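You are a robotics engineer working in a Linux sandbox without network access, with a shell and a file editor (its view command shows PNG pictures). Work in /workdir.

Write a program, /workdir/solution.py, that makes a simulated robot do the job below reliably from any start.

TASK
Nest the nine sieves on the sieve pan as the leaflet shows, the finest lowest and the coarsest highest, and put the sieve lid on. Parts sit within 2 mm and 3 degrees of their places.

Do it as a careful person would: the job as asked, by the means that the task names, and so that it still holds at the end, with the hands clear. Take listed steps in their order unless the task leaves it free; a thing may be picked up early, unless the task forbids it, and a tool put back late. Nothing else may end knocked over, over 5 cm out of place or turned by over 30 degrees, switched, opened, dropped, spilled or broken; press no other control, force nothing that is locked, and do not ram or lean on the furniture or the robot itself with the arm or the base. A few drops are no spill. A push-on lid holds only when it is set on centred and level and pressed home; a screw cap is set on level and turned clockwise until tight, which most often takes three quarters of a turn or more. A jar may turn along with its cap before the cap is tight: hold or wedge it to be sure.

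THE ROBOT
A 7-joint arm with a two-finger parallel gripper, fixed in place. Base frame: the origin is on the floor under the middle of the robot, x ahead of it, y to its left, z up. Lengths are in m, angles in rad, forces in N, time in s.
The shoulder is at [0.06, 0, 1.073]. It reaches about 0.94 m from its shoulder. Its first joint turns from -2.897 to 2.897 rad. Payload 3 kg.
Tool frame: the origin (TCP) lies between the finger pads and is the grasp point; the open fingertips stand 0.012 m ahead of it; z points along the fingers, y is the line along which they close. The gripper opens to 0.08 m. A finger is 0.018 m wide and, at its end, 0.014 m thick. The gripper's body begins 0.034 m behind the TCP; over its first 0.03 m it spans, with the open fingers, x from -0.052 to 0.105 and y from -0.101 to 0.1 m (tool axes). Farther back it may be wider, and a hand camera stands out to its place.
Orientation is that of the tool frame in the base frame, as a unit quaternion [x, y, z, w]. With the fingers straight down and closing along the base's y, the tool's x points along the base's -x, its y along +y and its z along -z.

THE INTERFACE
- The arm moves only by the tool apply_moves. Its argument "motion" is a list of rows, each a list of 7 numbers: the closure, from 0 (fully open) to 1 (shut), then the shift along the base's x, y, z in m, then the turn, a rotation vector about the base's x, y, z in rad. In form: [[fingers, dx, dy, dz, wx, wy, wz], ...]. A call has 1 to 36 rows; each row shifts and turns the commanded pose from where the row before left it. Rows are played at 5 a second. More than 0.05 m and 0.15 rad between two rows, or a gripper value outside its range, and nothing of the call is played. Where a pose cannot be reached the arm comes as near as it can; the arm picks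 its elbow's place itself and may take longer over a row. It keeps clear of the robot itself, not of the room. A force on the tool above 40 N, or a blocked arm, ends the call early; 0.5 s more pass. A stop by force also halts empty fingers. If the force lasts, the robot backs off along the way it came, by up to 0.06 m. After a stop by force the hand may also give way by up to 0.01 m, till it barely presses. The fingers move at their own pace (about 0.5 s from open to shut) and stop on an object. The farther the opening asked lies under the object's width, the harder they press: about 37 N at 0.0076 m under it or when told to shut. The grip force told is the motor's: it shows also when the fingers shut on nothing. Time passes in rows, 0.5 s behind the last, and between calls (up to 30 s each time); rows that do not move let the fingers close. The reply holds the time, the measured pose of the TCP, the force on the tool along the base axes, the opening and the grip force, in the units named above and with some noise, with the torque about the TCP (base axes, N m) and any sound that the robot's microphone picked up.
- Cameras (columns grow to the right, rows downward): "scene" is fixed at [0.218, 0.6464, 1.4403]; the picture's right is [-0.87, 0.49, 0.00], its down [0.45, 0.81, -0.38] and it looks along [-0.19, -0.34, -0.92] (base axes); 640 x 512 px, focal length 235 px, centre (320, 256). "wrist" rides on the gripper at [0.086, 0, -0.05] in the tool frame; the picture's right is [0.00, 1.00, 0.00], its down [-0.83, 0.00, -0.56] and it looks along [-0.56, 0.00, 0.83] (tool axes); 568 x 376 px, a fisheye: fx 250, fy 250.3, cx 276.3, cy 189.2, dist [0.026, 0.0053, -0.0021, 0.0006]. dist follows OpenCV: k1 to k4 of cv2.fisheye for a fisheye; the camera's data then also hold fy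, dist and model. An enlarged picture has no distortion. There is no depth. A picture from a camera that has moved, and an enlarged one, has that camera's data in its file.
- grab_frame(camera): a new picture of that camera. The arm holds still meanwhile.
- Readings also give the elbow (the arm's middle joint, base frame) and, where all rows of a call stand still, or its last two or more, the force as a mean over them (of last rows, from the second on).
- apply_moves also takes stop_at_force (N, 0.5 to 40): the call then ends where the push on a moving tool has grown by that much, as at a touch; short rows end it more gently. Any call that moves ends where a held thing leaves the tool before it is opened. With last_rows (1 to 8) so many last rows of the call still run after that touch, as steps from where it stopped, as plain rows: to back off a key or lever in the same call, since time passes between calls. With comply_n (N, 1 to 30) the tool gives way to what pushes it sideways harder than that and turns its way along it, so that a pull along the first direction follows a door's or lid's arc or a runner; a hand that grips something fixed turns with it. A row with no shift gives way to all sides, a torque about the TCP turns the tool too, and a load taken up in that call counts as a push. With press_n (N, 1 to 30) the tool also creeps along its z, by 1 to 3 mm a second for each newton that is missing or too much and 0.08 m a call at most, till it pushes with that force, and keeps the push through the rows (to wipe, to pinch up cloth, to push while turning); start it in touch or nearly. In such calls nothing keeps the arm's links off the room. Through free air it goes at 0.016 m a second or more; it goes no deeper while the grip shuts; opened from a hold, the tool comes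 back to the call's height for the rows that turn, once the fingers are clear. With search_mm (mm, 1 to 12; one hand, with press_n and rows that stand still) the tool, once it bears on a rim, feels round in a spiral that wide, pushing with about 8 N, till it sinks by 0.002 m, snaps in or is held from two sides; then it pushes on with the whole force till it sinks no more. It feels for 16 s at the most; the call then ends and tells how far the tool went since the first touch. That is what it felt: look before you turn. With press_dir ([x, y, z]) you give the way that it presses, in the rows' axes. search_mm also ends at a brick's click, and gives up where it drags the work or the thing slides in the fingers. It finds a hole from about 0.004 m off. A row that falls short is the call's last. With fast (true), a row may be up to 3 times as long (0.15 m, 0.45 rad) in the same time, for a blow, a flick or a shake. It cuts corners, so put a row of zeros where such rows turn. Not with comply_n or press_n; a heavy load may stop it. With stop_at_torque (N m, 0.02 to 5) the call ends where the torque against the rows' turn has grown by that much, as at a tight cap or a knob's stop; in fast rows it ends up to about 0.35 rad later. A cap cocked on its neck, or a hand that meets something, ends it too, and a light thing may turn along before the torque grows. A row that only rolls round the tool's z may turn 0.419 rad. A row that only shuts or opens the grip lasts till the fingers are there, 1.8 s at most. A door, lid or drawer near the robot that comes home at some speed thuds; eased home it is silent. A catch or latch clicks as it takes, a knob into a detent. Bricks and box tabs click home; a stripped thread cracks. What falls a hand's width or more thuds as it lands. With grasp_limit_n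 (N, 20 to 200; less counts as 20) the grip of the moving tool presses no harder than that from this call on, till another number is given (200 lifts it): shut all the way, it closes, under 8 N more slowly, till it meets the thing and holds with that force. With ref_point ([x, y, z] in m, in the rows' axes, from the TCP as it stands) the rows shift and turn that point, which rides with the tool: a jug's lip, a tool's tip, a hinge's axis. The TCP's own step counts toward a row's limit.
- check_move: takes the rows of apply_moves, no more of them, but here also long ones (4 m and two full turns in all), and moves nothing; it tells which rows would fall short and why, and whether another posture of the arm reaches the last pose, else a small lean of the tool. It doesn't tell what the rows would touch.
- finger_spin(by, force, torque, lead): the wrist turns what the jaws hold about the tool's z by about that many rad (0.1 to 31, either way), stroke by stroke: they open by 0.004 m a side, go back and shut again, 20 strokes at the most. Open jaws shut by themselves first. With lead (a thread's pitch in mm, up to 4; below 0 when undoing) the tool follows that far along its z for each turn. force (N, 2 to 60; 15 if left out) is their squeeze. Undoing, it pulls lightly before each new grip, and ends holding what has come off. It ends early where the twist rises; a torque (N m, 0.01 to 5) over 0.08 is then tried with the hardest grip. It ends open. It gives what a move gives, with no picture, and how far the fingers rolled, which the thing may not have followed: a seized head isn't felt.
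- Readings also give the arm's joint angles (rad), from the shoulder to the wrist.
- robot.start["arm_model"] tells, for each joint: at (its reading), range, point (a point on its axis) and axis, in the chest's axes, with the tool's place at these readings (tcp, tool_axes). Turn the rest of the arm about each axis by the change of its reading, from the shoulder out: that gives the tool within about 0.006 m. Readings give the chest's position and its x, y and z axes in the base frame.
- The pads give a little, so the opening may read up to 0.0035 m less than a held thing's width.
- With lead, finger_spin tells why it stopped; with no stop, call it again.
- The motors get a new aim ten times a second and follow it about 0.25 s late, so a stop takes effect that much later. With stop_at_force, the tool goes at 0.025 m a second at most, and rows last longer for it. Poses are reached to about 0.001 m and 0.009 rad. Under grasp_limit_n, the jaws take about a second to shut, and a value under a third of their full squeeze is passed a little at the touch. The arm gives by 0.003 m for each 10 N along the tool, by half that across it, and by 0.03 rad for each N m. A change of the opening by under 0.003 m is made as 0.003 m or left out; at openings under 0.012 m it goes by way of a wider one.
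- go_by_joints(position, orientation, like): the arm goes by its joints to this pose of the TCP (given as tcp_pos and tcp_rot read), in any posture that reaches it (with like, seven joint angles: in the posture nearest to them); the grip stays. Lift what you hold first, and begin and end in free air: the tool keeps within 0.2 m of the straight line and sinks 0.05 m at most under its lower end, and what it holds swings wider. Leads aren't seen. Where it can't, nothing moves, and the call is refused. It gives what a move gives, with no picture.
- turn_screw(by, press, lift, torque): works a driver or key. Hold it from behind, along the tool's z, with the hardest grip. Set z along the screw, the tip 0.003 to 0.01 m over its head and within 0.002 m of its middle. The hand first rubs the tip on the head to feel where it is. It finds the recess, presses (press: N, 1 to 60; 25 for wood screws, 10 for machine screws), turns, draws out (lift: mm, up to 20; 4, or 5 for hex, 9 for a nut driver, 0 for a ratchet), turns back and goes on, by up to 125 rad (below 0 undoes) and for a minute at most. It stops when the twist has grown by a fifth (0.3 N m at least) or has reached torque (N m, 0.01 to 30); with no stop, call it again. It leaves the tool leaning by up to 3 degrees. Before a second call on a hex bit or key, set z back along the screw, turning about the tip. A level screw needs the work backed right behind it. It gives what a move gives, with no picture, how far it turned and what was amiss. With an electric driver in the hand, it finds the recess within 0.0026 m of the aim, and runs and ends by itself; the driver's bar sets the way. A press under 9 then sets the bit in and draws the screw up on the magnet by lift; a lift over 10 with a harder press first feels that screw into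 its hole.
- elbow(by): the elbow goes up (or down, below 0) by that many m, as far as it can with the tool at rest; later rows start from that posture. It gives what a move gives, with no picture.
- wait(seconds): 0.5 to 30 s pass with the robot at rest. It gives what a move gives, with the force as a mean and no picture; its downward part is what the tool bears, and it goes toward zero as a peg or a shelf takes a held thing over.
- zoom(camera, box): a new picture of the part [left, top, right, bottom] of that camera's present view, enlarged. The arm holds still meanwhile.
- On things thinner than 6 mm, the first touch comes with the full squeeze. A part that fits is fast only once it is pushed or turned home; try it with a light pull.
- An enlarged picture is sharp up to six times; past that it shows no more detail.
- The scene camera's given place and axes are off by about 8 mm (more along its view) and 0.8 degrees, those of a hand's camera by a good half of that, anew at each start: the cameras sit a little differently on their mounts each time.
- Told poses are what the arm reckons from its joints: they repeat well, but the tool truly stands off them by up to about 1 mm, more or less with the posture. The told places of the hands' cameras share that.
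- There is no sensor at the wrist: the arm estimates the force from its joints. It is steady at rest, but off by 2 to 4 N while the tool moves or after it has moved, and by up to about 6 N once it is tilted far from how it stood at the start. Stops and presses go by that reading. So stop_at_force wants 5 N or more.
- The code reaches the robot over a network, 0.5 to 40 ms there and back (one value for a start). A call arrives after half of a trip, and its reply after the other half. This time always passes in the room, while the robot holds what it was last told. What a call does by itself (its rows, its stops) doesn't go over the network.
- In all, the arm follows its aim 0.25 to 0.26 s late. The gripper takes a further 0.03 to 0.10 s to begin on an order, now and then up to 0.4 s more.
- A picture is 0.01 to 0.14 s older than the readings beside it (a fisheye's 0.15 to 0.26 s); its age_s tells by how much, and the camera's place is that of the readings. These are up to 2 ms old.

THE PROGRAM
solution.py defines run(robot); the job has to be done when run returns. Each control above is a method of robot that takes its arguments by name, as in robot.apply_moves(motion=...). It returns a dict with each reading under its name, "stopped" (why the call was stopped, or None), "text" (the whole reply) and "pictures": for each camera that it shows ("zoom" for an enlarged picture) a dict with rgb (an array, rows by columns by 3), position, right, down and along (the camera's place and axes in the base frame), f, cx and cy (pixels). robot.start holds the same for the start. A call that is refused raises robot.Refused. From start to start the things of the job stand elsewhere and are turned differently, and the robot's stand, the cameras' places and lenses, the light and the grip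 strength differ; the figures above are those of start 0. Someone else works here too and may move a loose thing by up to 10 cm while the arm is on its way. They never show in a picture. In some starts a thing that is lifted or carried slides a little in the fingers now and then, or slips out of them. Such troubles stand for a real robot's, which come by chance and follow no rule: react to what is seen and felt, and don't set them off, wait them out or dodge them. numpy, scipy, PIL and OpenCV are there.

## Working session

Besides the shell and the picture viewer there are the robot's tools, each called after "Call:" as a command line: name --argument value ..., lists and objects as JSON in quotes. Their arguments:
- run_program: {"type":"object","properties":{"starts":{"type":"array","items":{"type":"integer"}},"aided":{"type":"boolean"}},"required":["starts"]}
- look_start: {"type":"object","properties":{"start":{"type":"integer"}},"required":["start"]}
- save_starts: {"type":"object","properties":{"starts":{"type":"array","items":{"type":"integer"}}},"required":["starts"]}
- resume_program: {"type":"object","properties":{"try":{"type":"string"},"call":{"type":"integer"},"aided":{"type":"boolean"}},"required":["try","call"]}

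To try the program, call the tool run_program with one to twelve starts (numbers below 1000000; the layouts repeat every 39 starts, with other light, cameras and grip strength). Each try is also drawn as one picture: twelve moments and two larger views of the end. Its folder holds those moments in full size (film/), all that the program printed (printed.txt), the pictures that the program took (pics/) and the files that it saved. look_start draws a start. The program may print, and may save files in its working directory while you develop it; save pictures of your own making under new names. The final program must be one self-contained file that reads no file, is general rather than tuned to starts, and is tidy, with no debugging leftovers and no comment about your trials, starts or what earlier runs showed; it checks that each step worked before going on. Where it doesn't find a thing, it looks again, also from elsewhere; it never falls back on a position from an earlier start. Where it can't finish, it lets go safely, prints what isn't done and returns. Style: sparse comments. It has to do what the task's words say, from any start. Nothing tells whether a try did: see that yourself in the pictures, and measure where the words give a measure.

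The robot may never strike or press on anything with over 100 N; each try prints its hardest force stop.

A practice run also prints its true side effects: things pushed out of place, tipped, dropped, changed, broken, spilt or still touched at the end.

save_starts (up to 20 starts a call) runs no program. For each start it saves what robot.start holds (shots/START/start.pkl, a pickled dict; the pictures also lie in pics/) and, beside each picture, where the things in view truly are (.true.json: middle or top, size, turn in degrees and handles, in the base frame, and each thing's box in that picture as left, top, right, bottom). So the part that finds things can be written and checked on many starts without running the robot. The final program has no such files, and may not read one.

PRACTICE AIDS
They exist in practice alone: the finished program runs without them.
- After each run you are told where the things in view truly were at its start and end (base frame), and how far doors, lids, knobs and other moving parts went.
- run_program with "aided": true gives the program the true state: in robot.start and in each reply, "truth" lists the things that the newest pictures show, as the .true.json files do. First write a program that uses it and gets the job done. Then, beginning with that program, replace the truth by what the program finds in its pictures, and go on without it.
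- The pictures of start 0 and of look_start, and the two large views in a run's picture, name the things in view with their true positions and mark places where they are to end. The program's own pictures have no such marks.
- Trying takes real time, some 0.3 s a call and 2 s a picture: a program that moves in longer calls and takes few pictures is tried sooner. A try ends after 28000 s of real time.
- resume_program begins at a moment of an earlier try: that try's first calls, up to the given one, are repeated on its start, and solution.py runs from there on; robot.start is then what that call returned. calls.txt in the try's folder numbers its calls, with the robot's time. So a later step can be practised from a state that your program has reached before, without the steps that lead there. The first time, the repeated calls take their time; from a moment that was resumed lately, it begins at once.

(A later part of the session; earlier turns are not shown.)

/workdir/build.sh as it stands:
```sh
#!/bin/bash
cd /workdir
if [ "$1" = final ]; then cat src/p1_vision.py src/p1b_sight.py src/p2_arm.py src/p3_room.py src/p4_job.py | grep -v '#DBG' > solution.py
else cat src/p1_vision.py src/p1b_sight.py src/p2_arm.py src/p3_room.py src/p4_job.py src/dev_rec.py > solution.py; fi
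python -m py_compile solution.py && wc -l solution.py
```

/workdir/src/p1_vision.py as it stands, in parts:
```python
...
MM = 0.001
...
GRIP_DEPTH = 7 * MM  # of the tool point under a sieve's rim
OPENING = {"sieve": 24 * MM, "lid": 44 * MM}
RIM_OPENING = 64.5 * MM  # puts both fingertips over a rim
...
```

```bash
cd /workdir && cat src/p2_arm.py src/p3_room.py src/dev_rec.py
```

```text
class Trouble(Exception):
    """A step did not work as planned."""


def tool_axes(yaw, tilt=0.0):
    """Fingers down and the camera looking towards `yaw`; a positive tilt swings the fingers that way too."""
    return turned(yaw * UP) @ turned([0.0, -tilt, 0.0]) @ np.diag([-1.0, 1.0, -1.0])


def yaw_of(axes):
    return bearing(axes[..., 1]) - np.pi / 2


def turn_between(axes, other):
    return Rotation.from_matrix(other @ np.swapaxes(axes, -1, -2)).as_rotvec()


class Arm:
    def __init__(self, robot):
        self.robot, self.reading = robot, robot.start
        self.model = {key: np.array(value) for key, value in robot.start["arm_model"].items()}
        self.chest = np.array(robot.start["chest position"])
        self.shoulder = self.chest + self.model["point"][1]
        self.opening = FULL_OPENING
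        self.settled, self.gripping = True, False

    @property
    def position(self):
        return np.array(self.reading["tcp_pos"])

    @property
    def axes(self):
        return Rotation.from_quat(self.reading["tcp_rot"]).as_matrix()

    @property
    def joints(self):
        return np.array(self.reading["joint angles"])

    def forward(self, joints):
        """The tool's places and axes, and the joints' places and axes, for rows of joint angles."""
        model, count = self.model, len(joints)
        turn, shift = np.tile(np.eye(3), (count, 1, 1)), np.tile(self.chest, (count, 1))
        places, ways = [], []
        for point, axis, angles in zip(model["point"], model["axis"], (joints - model["at"]).T):
            places.append(turn @ point + shift)
            ways.append(turn @ axis)
            turn = turn @ Rotation.from_rotvec(angles[:, None] * axis).as_matrix()
            shift = places[-1] - turn @ point
        return turn @ model["tcp"] + shift, turn @ model["tool_axes"].T, np.stack(places, 1), np.stack(ways, 1)

    def postures(self, positions, axes):
        """Elbow-up joint angles for the tool poses, and which of the poses are well within reach."""
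        positions, axes = np.reshape(positions, (-1, 3)), np.reshape(axes, (-1, 3, 3))
        low, high = self.model["range"].T
        joints = np.tile([0.0, 0.4, 0.0, 1.9, 0.0, 0.8, 0.0], (len(positions), 1))
        joints[:, 0] = bearing(positions - self.shoulder)
        joints[:, 6] = wrap(joints[:, 0] - yaw_of(axes), (low[6] + high[6]) / 2 - np.pi)
        for _ in range(16):
            tool, frames, places, ways = self.forward(joints)
            miss = np.c_[positions - tool, 0.3 * turn_between(frames, axes)]
            slopes = np.concatenate([np.cross(ways, tool[:, None] - places), 0.3 * ways], 2)
            slopes[:, 2] = 0
            steps = np.linalg.solve(slopes @ slopes.swapaxes(1, 2) + 1e-4 * np.eye(7), slopes @ miss[..., None])
            joints += np.clip(steps[..., 0], -0.4, 0.4)
        within = ((joints > low + 0.12) & (joints < high - 0.12)).all(1) & (joints[:, 3] > LEAST_BEND)
        return joints, within & (np.linalg.norm(miss, axis=1) < 0.5 * MM)

    def call(self, control, **arguments):
        try:
            self.reading = getattr(self.robot, control)(**arguments)
        except self.robot.Refused as refusal:
            raise Trouble(f"{control} was refused: {refusal}") from None
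        self.settled = control == "wait"
        if self.gripping and self.reading["gripper_width"] < 0.8 * MM:
            self.gripping = False
            raise Trouble("the fingers have lost the part")
        return self.reading["stopped"]

    def settle(self):
        if not self.settled:
            self.call("wait", seconds=0.5)

    def swing(self, joints):
        """Goes to that posture by the joints."""
        position, axes = (x[0] for x in self.forward(joints[None])[:2])
        stop = self.call("go_by_joints", position=position.tolist(), like=joints.tolist(),
                         orientation=Rotation.from_matrix(axes).as_quat().tolist())
        if stop:
            raise Trouble(f"the arm stopped on its way: {stop}")

    def glide(self, position, axes=None, step=0.02, **limits):
        """Goes to that pose in a straight line and returns why it stopped early, if it did."""
        way = np.r_[position - self.position, np.zeros(3) if axes is None else turn_between(self.axes, axes)]
        count = int(np.clip(np.ceil(max(np.linalg.norm(way[:3]) / step, np.linalg.norm(way[3:]) / 0.1)), 1, 36))
        return self.call("apply_moves", motion=[[self.closure, *(way / count).tolist()]] * count, **limits)

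    @property
    def closure(self):
        return 1 - self.opening / FULL_OPENING

    def set_fingers(self, opening):
        self.opening, self.gripping = opening, False
        self.call("apply_moves", motion=[[self.closure, *[0.0] * 6]] * 2)

    def grip(self):
        self.set_fingers(0.0)
        if self.reading["gripper_width"] < 0.8 * MM:
            raise Trouble("the fingers shut on nothing")
        self.gripping = True


class Camera:
    """The wrist camera."""

    def __init__(self, arm):
        self.arm, self.mount = arm, np.zeros(6)
        self.first = View(arm.robot.start["pictures"]["wrist"])
        self.offset = (self.first.told_place - arm.position) @ arm.axes
        self.turn = arm.axes.T @ self.first.told_axes

    def expected(self, position, axes):
        """The view that the camera would have at that pose of the tool, without a new picture."""
        view = copy.copy(self.first)
        view.mount, view.told_place, view.told_axes = self.mount, position + axes @ self.offset, axes @ self.turn
        view.covers = hand_covers(position, axes, self.arm.reading["gripper_width"])
        return view

    def take(self, points=None):
        """A picture from where the arm stands, enlarged round the points if any are given."""
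        arm = self.arm
        arm.settle()
        expected = self.expected(arm.position, arm.axes)
        if points is None:
            picture = arm.robot.grab_frame(camera="wrist")["pictures"]["wrist"]
        else:
            pixels = expected.project(points)
            middle, half = (pixels.min(0) + pixels.max(0)) / 2, max(np.ptp(pixels, axis=0).max() / 2, 30)
            box = np.clip([middle - half, middle + half], 0, expected.rgb.shape[1::-1])
            if np.ptp(box, axis=0).min() < 20:
                raise Trouble("the camera does not face the part")
            picture = arm.robot.zoom(camera="wrist", box=box.astype(int).ravel().tolist())["pictures"]["zoom"]
        view = View(picture, self.mount)
        # The camera is fixed to the hand, so its place is reckoned from the tool's.
        view.told_place, view.covers = arm.position + view.told_axes @ self.turn.T @ self.offset, expected.covers
        return view


def hand_covers(position, axes, opening):
    """Discs that stand for what the fingers and the gripper's body hide from the camera."""
    discs = [((0, y, -34), 35) for y in range(-90, 91, 15)]
    for z, outwards, radius in FINGER:
        discs += [((x, side * (opening / MM / 2 + outwards + 1), z), radius - 1) for side in (-1, 1) for x in (-3, 3)]
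    return [(position + axes @ middle * MM, radius * MM) for middle, radius in discs]


def hand_points():
    """Points on the outside of the gripper's body, the camera and the wrist, in the tool frame."""
    points = [90 * heading(np.linspace(0, 2 * np.pi, 24, endpoint=False)) - 125 * UP]
    for back, front, half_width in ((-32, 32, 102), (-52, 115, 26)):
        for z, spacing in ((-34, 16), (-90, 50)):
            xs, ys = (np.linspace(a, b, round((b - a) / spacing) + 1) for a, b in ((back, front), (-half_width, half_width)))
            points.append(np.stack(np.meshgrid(xs, ys, [z]), -1).reshape(-1, 3))
    return np.vstack(points) * MM


def gap_to_columns(points, columns):
    """Distances from the points to the nearest upright cylinder of the parts' radius, given by its top."""
    apart = points[..., None, :] - np.reshape([*columns, [9.0, 9.0, 0.0]], (-1, 3))
    return np.hypot(np.maximum(span(apart) - RADIUS, 0), np.maximum(apart[..., 2], 0)).min(-1)


class Room:
    """What stands where, and how near the arm comes to it."""

    def __init__(self, arm):
        self.arm, self.hand = arm, hand_points()
        self.bench = BENCH_GUESS
        self.stack, self.loose = [], {}
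        self.fixtures = cKDTree([[9.0, 9.0, 0.0]])

    def set_fixtures(self, points):
        """Takes the points that belong to no part as the tops of things that reach down to the bench."""
        for part in [*self.stack, *self.loose.values()]:
            points = points[(span(points - part.top) > RADIUS + 12 * MM) | (points[:, 2] > part.top[2] + 0.045)]
        cells = np.unique(np.round(points[span(points - self.arm.shoulder) > 0.25] / (8 * MM)), axis=0) * 8 * MM
        if len(cells):
            cells = cells[cKDTree(cells).query_ball_point(cells, 0.03, return_length=True) >= 12]
        columns = [cells[cells[:, 2] - drop > self.bench] - drop * UP for drop in np.arange(0, 0.5, 8 * MM)]
        self.fixtures = cKDTree(np.unique(np.round(np.vstack([*columns, [[9.0, 9.0, 0.0]]]), 4), axis=0))

    def columns(self, but=None):
        parts = [*self.stack[-1:], *self.loose.values()]
        return [part.top + (part.kind == "lid") * KNOB_HEIGHT * UP for part in parts if part.name != but]

    def gap(self, points, columns, reach=ROOMY):
        near = self.fixtures.query(points, distance_upper_bound=reach)[0]
        return np.minimum(near, gap_to_columns(points, columns))

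    def clearance(self, joints, opening, columns, finger_columns=None, load=None):
        """For each posture, the least gap between the arm, with any load, and the things round it."""
        tool, axes, places, ways = self.arm.forward(joints)

        def in_room(points):
            return tool[:, None] + points @ axes.swapaxes(1, 2)

        hand = in_room(self.hand if load is None else np.r_[self.hand, load])
        gaps = [self.gap(hand, columns), hand[..., 2] - self.bench]
        fingers = in_room(np.array([[0, side * (opening + 2 * out * MM) / 2, z * MM] for z, out, _ in FINGER for side in (-1, 1)]))
        thickness = np.repeat([radius - 6 for *_, radius in FINGER], 2) * MM
        gaps.append(self.gap(fingers, columns if finger_columns is None else finger_columns, 2 * ROOMY) - thickness)
        elbow, wrist, across = places[:, 3], places[:, 5], ways[:, 5]
        links = [tool - 0.2 * axes[..., 2], wrist + 0.05 * across, wrist - 0.05 * across]
        links = np.stack(links + [wrist + share * (elbow - wrist) for share in np.linspace(0, 1, 8)], 1)
        gaps.append(self.gap(links, columns, ROOMY + 0.07) - 0.07)
        return np.minimum(np.concatenate(gaps, 1).min(1), ROOMY)

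    def route(self, goal, load=None, but=None):
        """The postures to pass on the way to the goal: the lowest way that is clear."""
        arm = self.arm
        ends = np.array([arm.joints, goal])
        places, axes, _, _ = arm.forward(ends)
        ways = [[goal]]
        for height in np.arange(places[:, 2].min() + 0.03, self.bench + 0.5, 0.03):
            over = [self.posture_over(place, yaw, height) for place, yaw in zip(places, yaw_of(axes))]
            needed = [via for via, place in zip(over, places) if height > place[2] + 0.01]
            ways += [[via, goal] for via in needed] + [[*needed, goal]] * (len(needed) == 2)
        opening, columns = arm.reading["gripper_width"], self.columns(but)
        wanted = min(20 * MM, *self.clearance(ends, opening, columns, load=load)) - 3 * MM
        best = -1.0, None
        for way in ways:
            stops = [arm.joints, *way]
            path = np.vstack([np.linspace(a, b, int(abs(b - a).max() / 0.04) + 3) for a, b in zip(stops, stops[1:])])
            gaps = self.clearance(path, opening, columns, load=load)
            away = np.minimum(*(abs(path - end).max(1) for end in ends)) > 0.15
            if gaps.min() >= wanted and (gaps[away] >= 17 * MM).all():
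                return way
            best = max(best, (gaps.min(), way), key=lambda entry: entry[0])
        if best[0] < min(wanted, TIGHT / 2):
            raise Trouble("there is no clear way for the arm")
        return best[1]

    def posture_over(self, place, yaw, height):
        """A posture at that height over the place, or as near to it as the arm reaches."""
        back = np.arange(0, 0.3, 0.02)[:, None] * heading(bearing(self.arm.shoulder - place))
        joints, reached = self.arm.postures([*place[:2], height] + back, [tool_axes(yaw)] * len(back))
        return joints[reached.argmax()]


import pickle as _pickle, time as _time, os as _os
np.set_printoptions(precision=2, suppress=True, linewidth=170)


def _load_calls(run):
    out = []
    with open(f"/workdir/runs/{run}/calls.pkl", "rb") as f:
        while True:
            try:
                out.append(_pickle.load(f))
            except EOFError:
                return out


def _decoded(r):
    if r.get("pictures"):
        r = {**r, "pictures": {k: {**p, "rgb": cv2.imdecode(p["rgb"], 1)} for k, p in r["pictures"].items()}}
    return r


class EndOfReplay(BaseException):
    pass


class Recorder:
    def __init__(self, robot, past=(), record=True):
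        self.robot, self.past = robot, past
        self.start = _decoded(past[0][2]) if past else robot.start
        self.Refused = robot.Refused if robot else ValueError
        self.file = open("calls.pkl", "wb") if record else None
        self.truth = {t["name"]: t for t in self.start.get("truth") or []}
        self.count = 0
        self.note("start", {}, self.start)

    def note(self, name, kw, reply):
        if not self.file:
            return
        r = dict(reply)
        if r.get("pictures"):
            r["pictures"] = {k: {**p, "rgb": cv2.imencode(".png", np.ascontiguousarray(p["rgb"]))[1]} for k, p in r["pictures"].items()}
        _pickle.dump((name, kw, r), self.file)
        self.file.flush()

    def __getattr__(self, name):
        def call(**kw):
            self.count += 1
            try:
                if self.count < len(self.past):
                    was, _, reply = self.past[self.count]
                    if was != name:
                        raise EndOfReplay(f"call {self.count}: {name} instead of {was}")
                    if "refused" in reply:
                        raise self.Refused(reply["refused"])
                    reply = _decoded(reply)
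                elif self.robot is None:
                    raise EndOfReplay("end")
                else:
                    reply = getattr(self.robot, name)(**kw)
            except self.Refused as e:
                self.note(name, kw, {"refused": str(e)})
                raise
            self.note(name, kw, reply)
            self.truth.update({t["name"]: t for t in reply.get("truth") or []})
            return reply
        return call


_log = None


def log(*a):
    global _log
    _log = _log or open("log.txt", "w")
    print(*a, file=_log, flush=True)


_robot = None


def dev_wrap(robot):
    global _robot
    if isinstance(robot, Recorder):
        _robot = robot
    elif robot.start["time_s"] > 1:
        run, count = open("/workdir/tmp/resume.txt").read().split()
        _robot = Recorder(robot, _load_calls(run)[:int(count) + 1])
    else:
        _robot = Recorder(robot)
    return _robot


def true_of(part):
    return _robot.truth.get("sieve " + part.name if part.kind != "sieve" else part.name + " sieve")


def dev_truth(part, label):
    t = true_of(part)
    if not t or "foot_top_z" not in t:
        return ""
    s = "| true %.0f-%.0f tilt %s err %s" % (*np.multiply(t["foot_top_z"], 1000), t["tilt"], ((part.top[:2] - t["centre"][:2]) * 1000).round(1))
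    return s + (" lab %.1f" % np.degrees(half_turns(label - np.radians(t["yaw"] - 90))) if label is not None else "")


def dev_verdict(job):
    T = [true_of(p) for p in job.room.stack]
    if all(T):
        c = np.array([t["centre"] for t in T]) * 1000
        log("VERDICT xy", (c[1:, :2] - c[0, :2]).round().astype(int).tolist(), "dz", [round(t["foot_top_z"][0] * 1000) - 737 - 26 * k for k, t in enumerate(T) if k], "tilt", [t["tilt"] for t in T], "yaw", [round(np.degrees(half_turns(np.radians(t["yaw"] - T[0]["yaw"])))) for t in T[1:-1]])
    log("OWN xy", [((p.top - job.room.stack[0].top)[:2] / MM).round(1).tolist() for p in job.room.stack[1:]])
```

```bash
cd /workdir && cat src/p1b_sight.py
```

```text
def from_above(view, middle, reach, height):
    """The picture as a map of the level plane at that height: colours, which cells show, and their places."""
    places = grid(reach, CELL).reshape(2 * round(reach / CELL) + 1, -1, 3) + [middle[0], middle[1], height]
    pixels = view.project(places)
    shown = view.shows(pixels) & ((places - view.place) @ view.axes[:, 2] > 0)
    coarse = hidden(view, places[::4, ::4], view.covers).astype(np.uint8)
    shown &= cv2.resize(coarse, shown.shape[::-1], interpolation=cv2.INTER_NEAREST) == 0
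    return view.sample(view.rgb, pixels), shown, places


def rim_scores(view, middle, reach, height):
    """A map of how much each place looks like the middle of a level circle of the parts' size."""
    colours, shown, places = from_above(view, middle, reach, height)
    colours = cv2.GaussianBlur(colours, (0, 0), 0.7)
    slope = (cv2.Sobel(colours, -1, 1, 0) + 1j * cv2.Sobel(colours, -1, 0, 1)) / 8
    way = ndimage.gaussian_filter((slope * slope).mean(2), 0.6)
    way *= shown / (ndimage.gaussian_filter((abs(slope) ** 2).mean(2), 0.6) + 9)
    around = grid(24 * CELL, CELL).reshape(49, 49, 3)
    ring = np.exp(-0.5 * ((span(around) - 39.5 * MM) / (1.3 * MM)) ** 2)
    ring = ring / ring.sum() * np.exp(2j * bearing(around))
    return sum(cv2.filter2D(side(way).astype(np.float32), -1, side(ring).astype(np.float32)) for side in (np.real, np.imag)), places


def find_rims(views, middle, reach, heights, least):
    """Middles of the circles that the views show at any of the heights, the clearest first."""
    layers = [[rim_scores(view, middle, reach, height) for view in views] for height in heights]
    scores = np.array([np.mean([score for score, _ in layer], 0) for layer in layers])
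    best = scores.max(0)
    peaks = (scores == cv2.dilate(best, np.ones((45, 45), np.uint8))) & (scores > least)
    return np.array([layer[0][1] for layer in layers])[peaks][np.argsort(-scores[peaks])]


def at_height(view, point, height):
    """The point on the same line of sight at that height."""
    return view.place + (point - view.place) * (height - view.place[2]) / (point[2] - view.place[2])


def recognise(view, point, bench):
    """The lid or the open rim that an enlarged view shows round that point, if any."""
    parts = [Part(name, at_height(view, point, bench + HEIGHT[name])) for name in ("pan", "lid")]
    rim, lid = (align(view, part, 7 * MM, 15 * MM) for part in parts)
    if len(Outline(view, parts[0]).rows) < 45 or max(rim, lid) < 0.55:
        return None
    return parts[int(lid > 0.6)]


def calibrate(mount, sightings, bench, bench_spread):
    """Corrects the camera's mount from (view, part) pairs of parts on the bench, and returns the bench's height."""
    views, parts = zip(*sightings)
    _, first, owners = np.unique([part.name for part in parts], return_index=True, return_inverse=True)
    told_places, told_axes = np.array([v.told_place for v in views]), np.array([v.told_axes for v in views])
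    stations = fclusterdata(told_places, 5 * MM, "distance") - 1
    seen = np.array([(part.top - view.place) @ view.axes for view, part in sightings])
    distances = np.linalg.norm(seen, axis=1, keepdims=True)
    rays = seen / distances
    close = (distances[:, 0] < 0.25) & [part.kind == "sieve" for part in parts]
    uprights = np.array([part.axes[:, 2] @ view.axes for view, part in sightings])[close]
    along = (0.3 * MM + 0.004 * distances) * [[1 if part.kind == "sieve" else 4] for part in parts]
    tops = np.array([[*parts[i].top[:2], bench + HEIGHT[parts[i].kind]] for i in first])[owners]
    guess = np.r_[mount / MM, np.zeros(1 + 2 * len(first) + 6 * (stations.max() + 1))]

    def errors(x):
        shifts, slips = x[7:7 + 2 * len(first)].reshape(-1, 2), x[7 + 2 * len(first):].reshape(-1, 6)
        sight = tops + np.c_[shifts[owners], np.full(len(parts), x[6])] * MM - told_places
        sight = sight + slips[stations, :3] * MM + np.cross(slips[stations, 3:] * MM, sight)
        miss = (np.einsum("ni,nij->nj", sight, told_axes) - x[:3] * MM) @ turned(x[3:6] * MM) - seen
        depth = (miss * rays).sum(1, keepdims=True)
        miss = np.c_[(miss - depth * rays) / (0.3 * MM), depth / along]
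        leans = np.einsum("nij,nj->ni", told_axes[close], uprights @ turned(x[3:6] * MM).T)[:, :2] / 0.002
        return np.r_[robust(np.r_[miss.ravel(), leans.ravel()], 1.4), (slips / [1, 1, 1, 2, 2, 2]).ravel(), x[:3] / 7, x[3:6] / 10, x[6] * MM / bench_spread]

    x = least_squares(errors, guess, xtol=1e-4).x
    mount[:] = x[:6] * MM
    return bench + x[6] * MM


def tall_points(views, middle, bench):
    """Points of things that stand higher than the sieves, by the parallax between views from one height."""
    maps = [from_above(view, middle, 0.9, bench + 0.1) for view in views]
    smooth = [cv2.GaussianBlur(colours, (0, 0), 0.7) for colours, _, _ in maps]
    details = [colours - cv2.GaussianBlur(colours, (0, 0), 4) for colours in smooth]
    parallaxes, costs = np.arange(-0.74, 1.8, 0.02), []
    for parallax in parallaxes:
        cost = 0
        for view, detail in zip(views[1:], details[1:]):
            x, y, _ = (view.place - views[0].place) * parallax / CELL
            moved = cv2.warpAffine(detail, np.float32([[1, 0, x], [0, 1, y]]), detail.shape[:2])
            cost = cost + cv2.transform(cv2.absdiff(moved, details[0]), np.ones((1, 3)))
        costs.append(cv2.convertScaleAbs(cv2.blur(cost, (7, 7)), alpha=2))
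    best, least, rival = np.argmin(costs, 0), np.min(costs, 0), np.full(cost.shape, 255)
    for index, cost in enumerate(costs):
        rival = np.where(abs(best - index) > 4, np.minimum(rival, cost), rival)
    share = parallaxes[best] / (1 + parallaxes[best])
    points = maps[0][2] + (views[0].place - maps[0][2]) * share[..., None]
    sure = (rival > 1.35 * least + 12) & (points[..., 2] > bench + 0.05) & ndimage.binary_erosion(maps[0][1], iterations=4)
    patches, _ = ndimage.label(sure)
    return points[sure & (np.bincount(patches.ravel())[patches] >= 25)]


def unroll(view, part, depths, covers=()):
    """The side of the part that faces the camera: bearings a degree apart, colours, and which columns show."""
    towards = view.place - part.top
    angles = np.radians(np.round(np.degrees(bearing(towards))) + np.arange(-80, 81))
    outwards = heading(angles) @ part.axes.T
    points = part.top + 39.8 * MM * outwards - np.reshape(depths, (-1, 1, 1)) * MM * part.axes[:, 2]
    pixels, sight = view.project(points), view.place - points[-1]
    facing = (sight * outwards).sum(1) / np.linalg.norm(sight, axis=1)
    shown = (view.shows(pixels) & ~hidden(view, points, [*covers, *view.covers])).all(0)
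    return angles, view.sample(view.rgb, pixels), facing * shown


def side_colour(view, part):
    """The colour of the part's side as a share of the bench's, and how well the view shows it."""
    _, colours, facing = unroll(view, part, [7, 9, 11, 13, 15, 17, 19])
    around = part.top - HEIGHT["sieve"] * UP + heading(np.linspace(0, 2 * np.pi, 90)) * [[[0.055]], [[0.065]]]
    pixels = view.project(around)
    bench = view.sample(view.rgb, pixels)[view.shows(pixels) & ~hidden(view, around, [*part.covers(), *view.covers])]
    if (facing > 0.1).sum() < 40 or len(bench) < 10:
        return np.zeros(3), 0.0
    bench = bench[bench.sum(1) >= np.median(bench.sum(1))].mean(0)
    side = colours[:, facing > max(0.1, 0.4 * facing.max())].reshape(-1, 3) / bench
    return np.median(side[side.min(1) <= np.median(side.min(1))], 0), facing.max()


def colour_mismatch(colour, name):
    expected = np.array(BANDS.get(name, METAL))
    tint, expected_tint = (np.log(c + 0.1) - np.log(c + 0.1).mean() for c in (colour, expected))
    strength = np.clip(tint @ expected_tint / max(expected_tint @ expected_tint, 1e-6), 0.6, 1.6)
    return np.hypot(np.linalg.norm(tint - strength * expected_tint), 0.3 * np.log((colour.mean() + 0.1) / (expected.mean() + 0.1)))


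def read_label(view, part, covers=()):
    """The bearing of a label on the part's side and how well the view shows it, or (None, 0)."""
    angles, colours, facing = unroll(view, part, [6, 20.3, *np.arange(9, 17.5, 0.5)], covers)
    white, readable = colours.min(2), facing > READABLE
    if part.kind == "pan":
        # The pan's label hardly differs from the metal, so there its lettering counts.
        ground = np.minimum(white[0], white[1])
        mark, half = 1 - np.sort(white[2:], 0)[2] / np.maximum(ground, 1), 19.5
        mark = ndimage.grey_closing(mark, 11)
    else:
        inside = np.sort(white[2:], 0)[-3]
        mark, half = 1 - np.minimum(white[0], white[1]) / np.maximum(inside, 1), 21.0
    runs, _ = ndimage.label(readable & (mark > 0.14))
    sizes = np.bincount(runs[runs > 0], minlength=2)
    run = np.flatnonzero(runs == max(sizes.argmax(), 1))
    if len(run) < 9 or np.median(mark[run]) < 0.2:
        return None, 0.0
    level = np.median(mark[run]) / 2
    strong = run[mark[run] > level]
    ends = []
    for end, way in ((strong[0], -1), (strong[-1], 1)):
        while 2 < end < len(mark) - 3 and readable[end + way] and mark[end + way] > level:
            end += way
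        if 2 < end < len(mark) - 3 and readable[end + 2 * way]:
            edge = end + way * (mark[end] - level) / (mark[end] - mark[end + way])
            ends.append((edge - way * half, facing[end]))
    if not ends or len(strong) > 2 * half + 5 or abs(ends[0][0] - ends[-1][0]) > 5:
        return None, 0.0
    middles, weights = np.transpose(ends)
    return angles[0] + np.radians(np.average(middles, weights=weights**2)), weights.sum() / 2


def name_sightings(sightings, names):
    """Tells by their colours which of the named parts the sighted rims are, and fits each in its view."""
    if len(sightings) < 2:
        return []
    owners = fclusterdata([part.top[:2] for _, part in sightings], 0.04, "distance", method="average")
    groups = [[sighting for sighting, owner in zip(sightings, owners) if owner == index] for index in set(owners)]
    costs = np.ones((len(groups), len(names)))
    for cost, group in zip(costs, groups):
        lids = sum(part.kind == "lid" for _, part in group)
        colours, weights = zip(*[side_colour(view, part) for view, part in group])
        for column, name in enumerate(names):
            if name == "lid" and 2 * lids >= len(group):
                cost[column] = 0.1 / lids
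            elif name != "lid" and 2 * lids < len(group) and any(weights):
                cost[column] = colour_mismatch(np.average(colours, 0, np.square(weights)), name) + 0.06 / len(group)
    named = []
    for row, column in zip(*linear_sum_assignment(np.minimum(costs, 0.3))):
        for view, rim in groups[row] if costs[row, column] < 0.3 else []:
            part = Part(names[column], rim.top)
            align(view, part, 3 * MM, 12 * MM)
            if fit([view], part, 15 * MM) > 0.5:
                named.append((view, part))
    return named


def merge_sightings(named, bench):
    """The parts that stand on the bench, by name."""
    parts = {}
    for name in {part.name for _, part in named}:
        height = bench + HEIGHT[kind_of(name)]
        group = [(view, part) for view, part in named if part.name == name and abs(part.top[2] - height) < 15 * MM]
        if group:
            parts[name] = Part(name, np.median([at_height(view, part.top, height) for view, part in group], 0))
            label, quality = max((read_label(view, part) for view, part in group), key=lambda reading: reading[1])
            parts[name].label = label if name != "lid" and quality > 0.15 else None
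    return parts
```

```bash
cd /workdir && python - <<'EOF'
import re
p='src/p1_vision.py'
s=open(p).read()
s=s.replace('OPENING = {"sieve": 24 * MM, "lid": 44 * MM}','OPENING = {"pan": 24 * MM, "sieve": 24 * MM, "lid": 44 * MM}')
open(p,'w').write(s)
EOF
./build.sh
```

```text
1442 solution.py
```

Call:
run_program --starts '[15]' --aided true

```text
start 15: the program ran to its end; ended at 604 s after 644 calls; force stops 0; side effects: none; picture: runs/017_start15/film.png
truly, at the start (base frame, m): sieve pan middle [0.317, 0.449, 0.755], turned 158.0 degrees; black sieve middle [0.6, 0.389, 0.756], turned -49.0 degrees; pink sieve middle [0.122, 0.517, 0.756], turned -43.0 degrees; purple sieve middle [0.492, 0.476, 0.756], turned -13.0 degrees; blue sieve middle [0.217, 0.746, 0.756], turned 94.0 degrees; teal sieve middle [0.229, 0.355, 0.756], turned -30.0 degrees; green sieve middle [0.411, 0.624, 0.756], turned -25.0 degrees; yellow sieve middle [0.424, 0.378, 0.756], turned -43.0 degrees; orange sieve middle [0.07, 0.675, 0.756], turned -94.0 degrees; red sieve middle [0.287, 0.578, 0.756], turned -44.0 degrees; sieve lid middle [0.424, 0.217, 0.754], turned -117.0 degrees
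truly, at the end (base frame, m): sieve pan middle [0.317, 0.449, 0.755], turned 158.0 degrees; black sieve middle [0.317, 0.449, 0.779], turned -21.0 degrees; pink sieve middle [0.316, 0.449, 0.805], turned -22.0 degrees; purple sieve middle [0.317, 0.449, 0.831], turned -22.0 degrees; blue sieve middle [0.317, 0.449, 0.857], turned 159.0 degrees; teal sieve middle [0.316, 0.449, 0.883], turned -21.0 degrees; green sieve middle [0.316, 0.449, 0.909], turned -22.0 degrees; yellow sieve middle [0.316, 0.449, 0.935], turned -22.0 degrees; orange sieve middle [0.316, 0.449, 0.961], turned 158.0 degrees; red sieve middle [0.316, 0.449, 0.987], turned -22.0 degrees; sieve lid middle [0.315, 0.449, 1.011], turned -87.0 degrees
```

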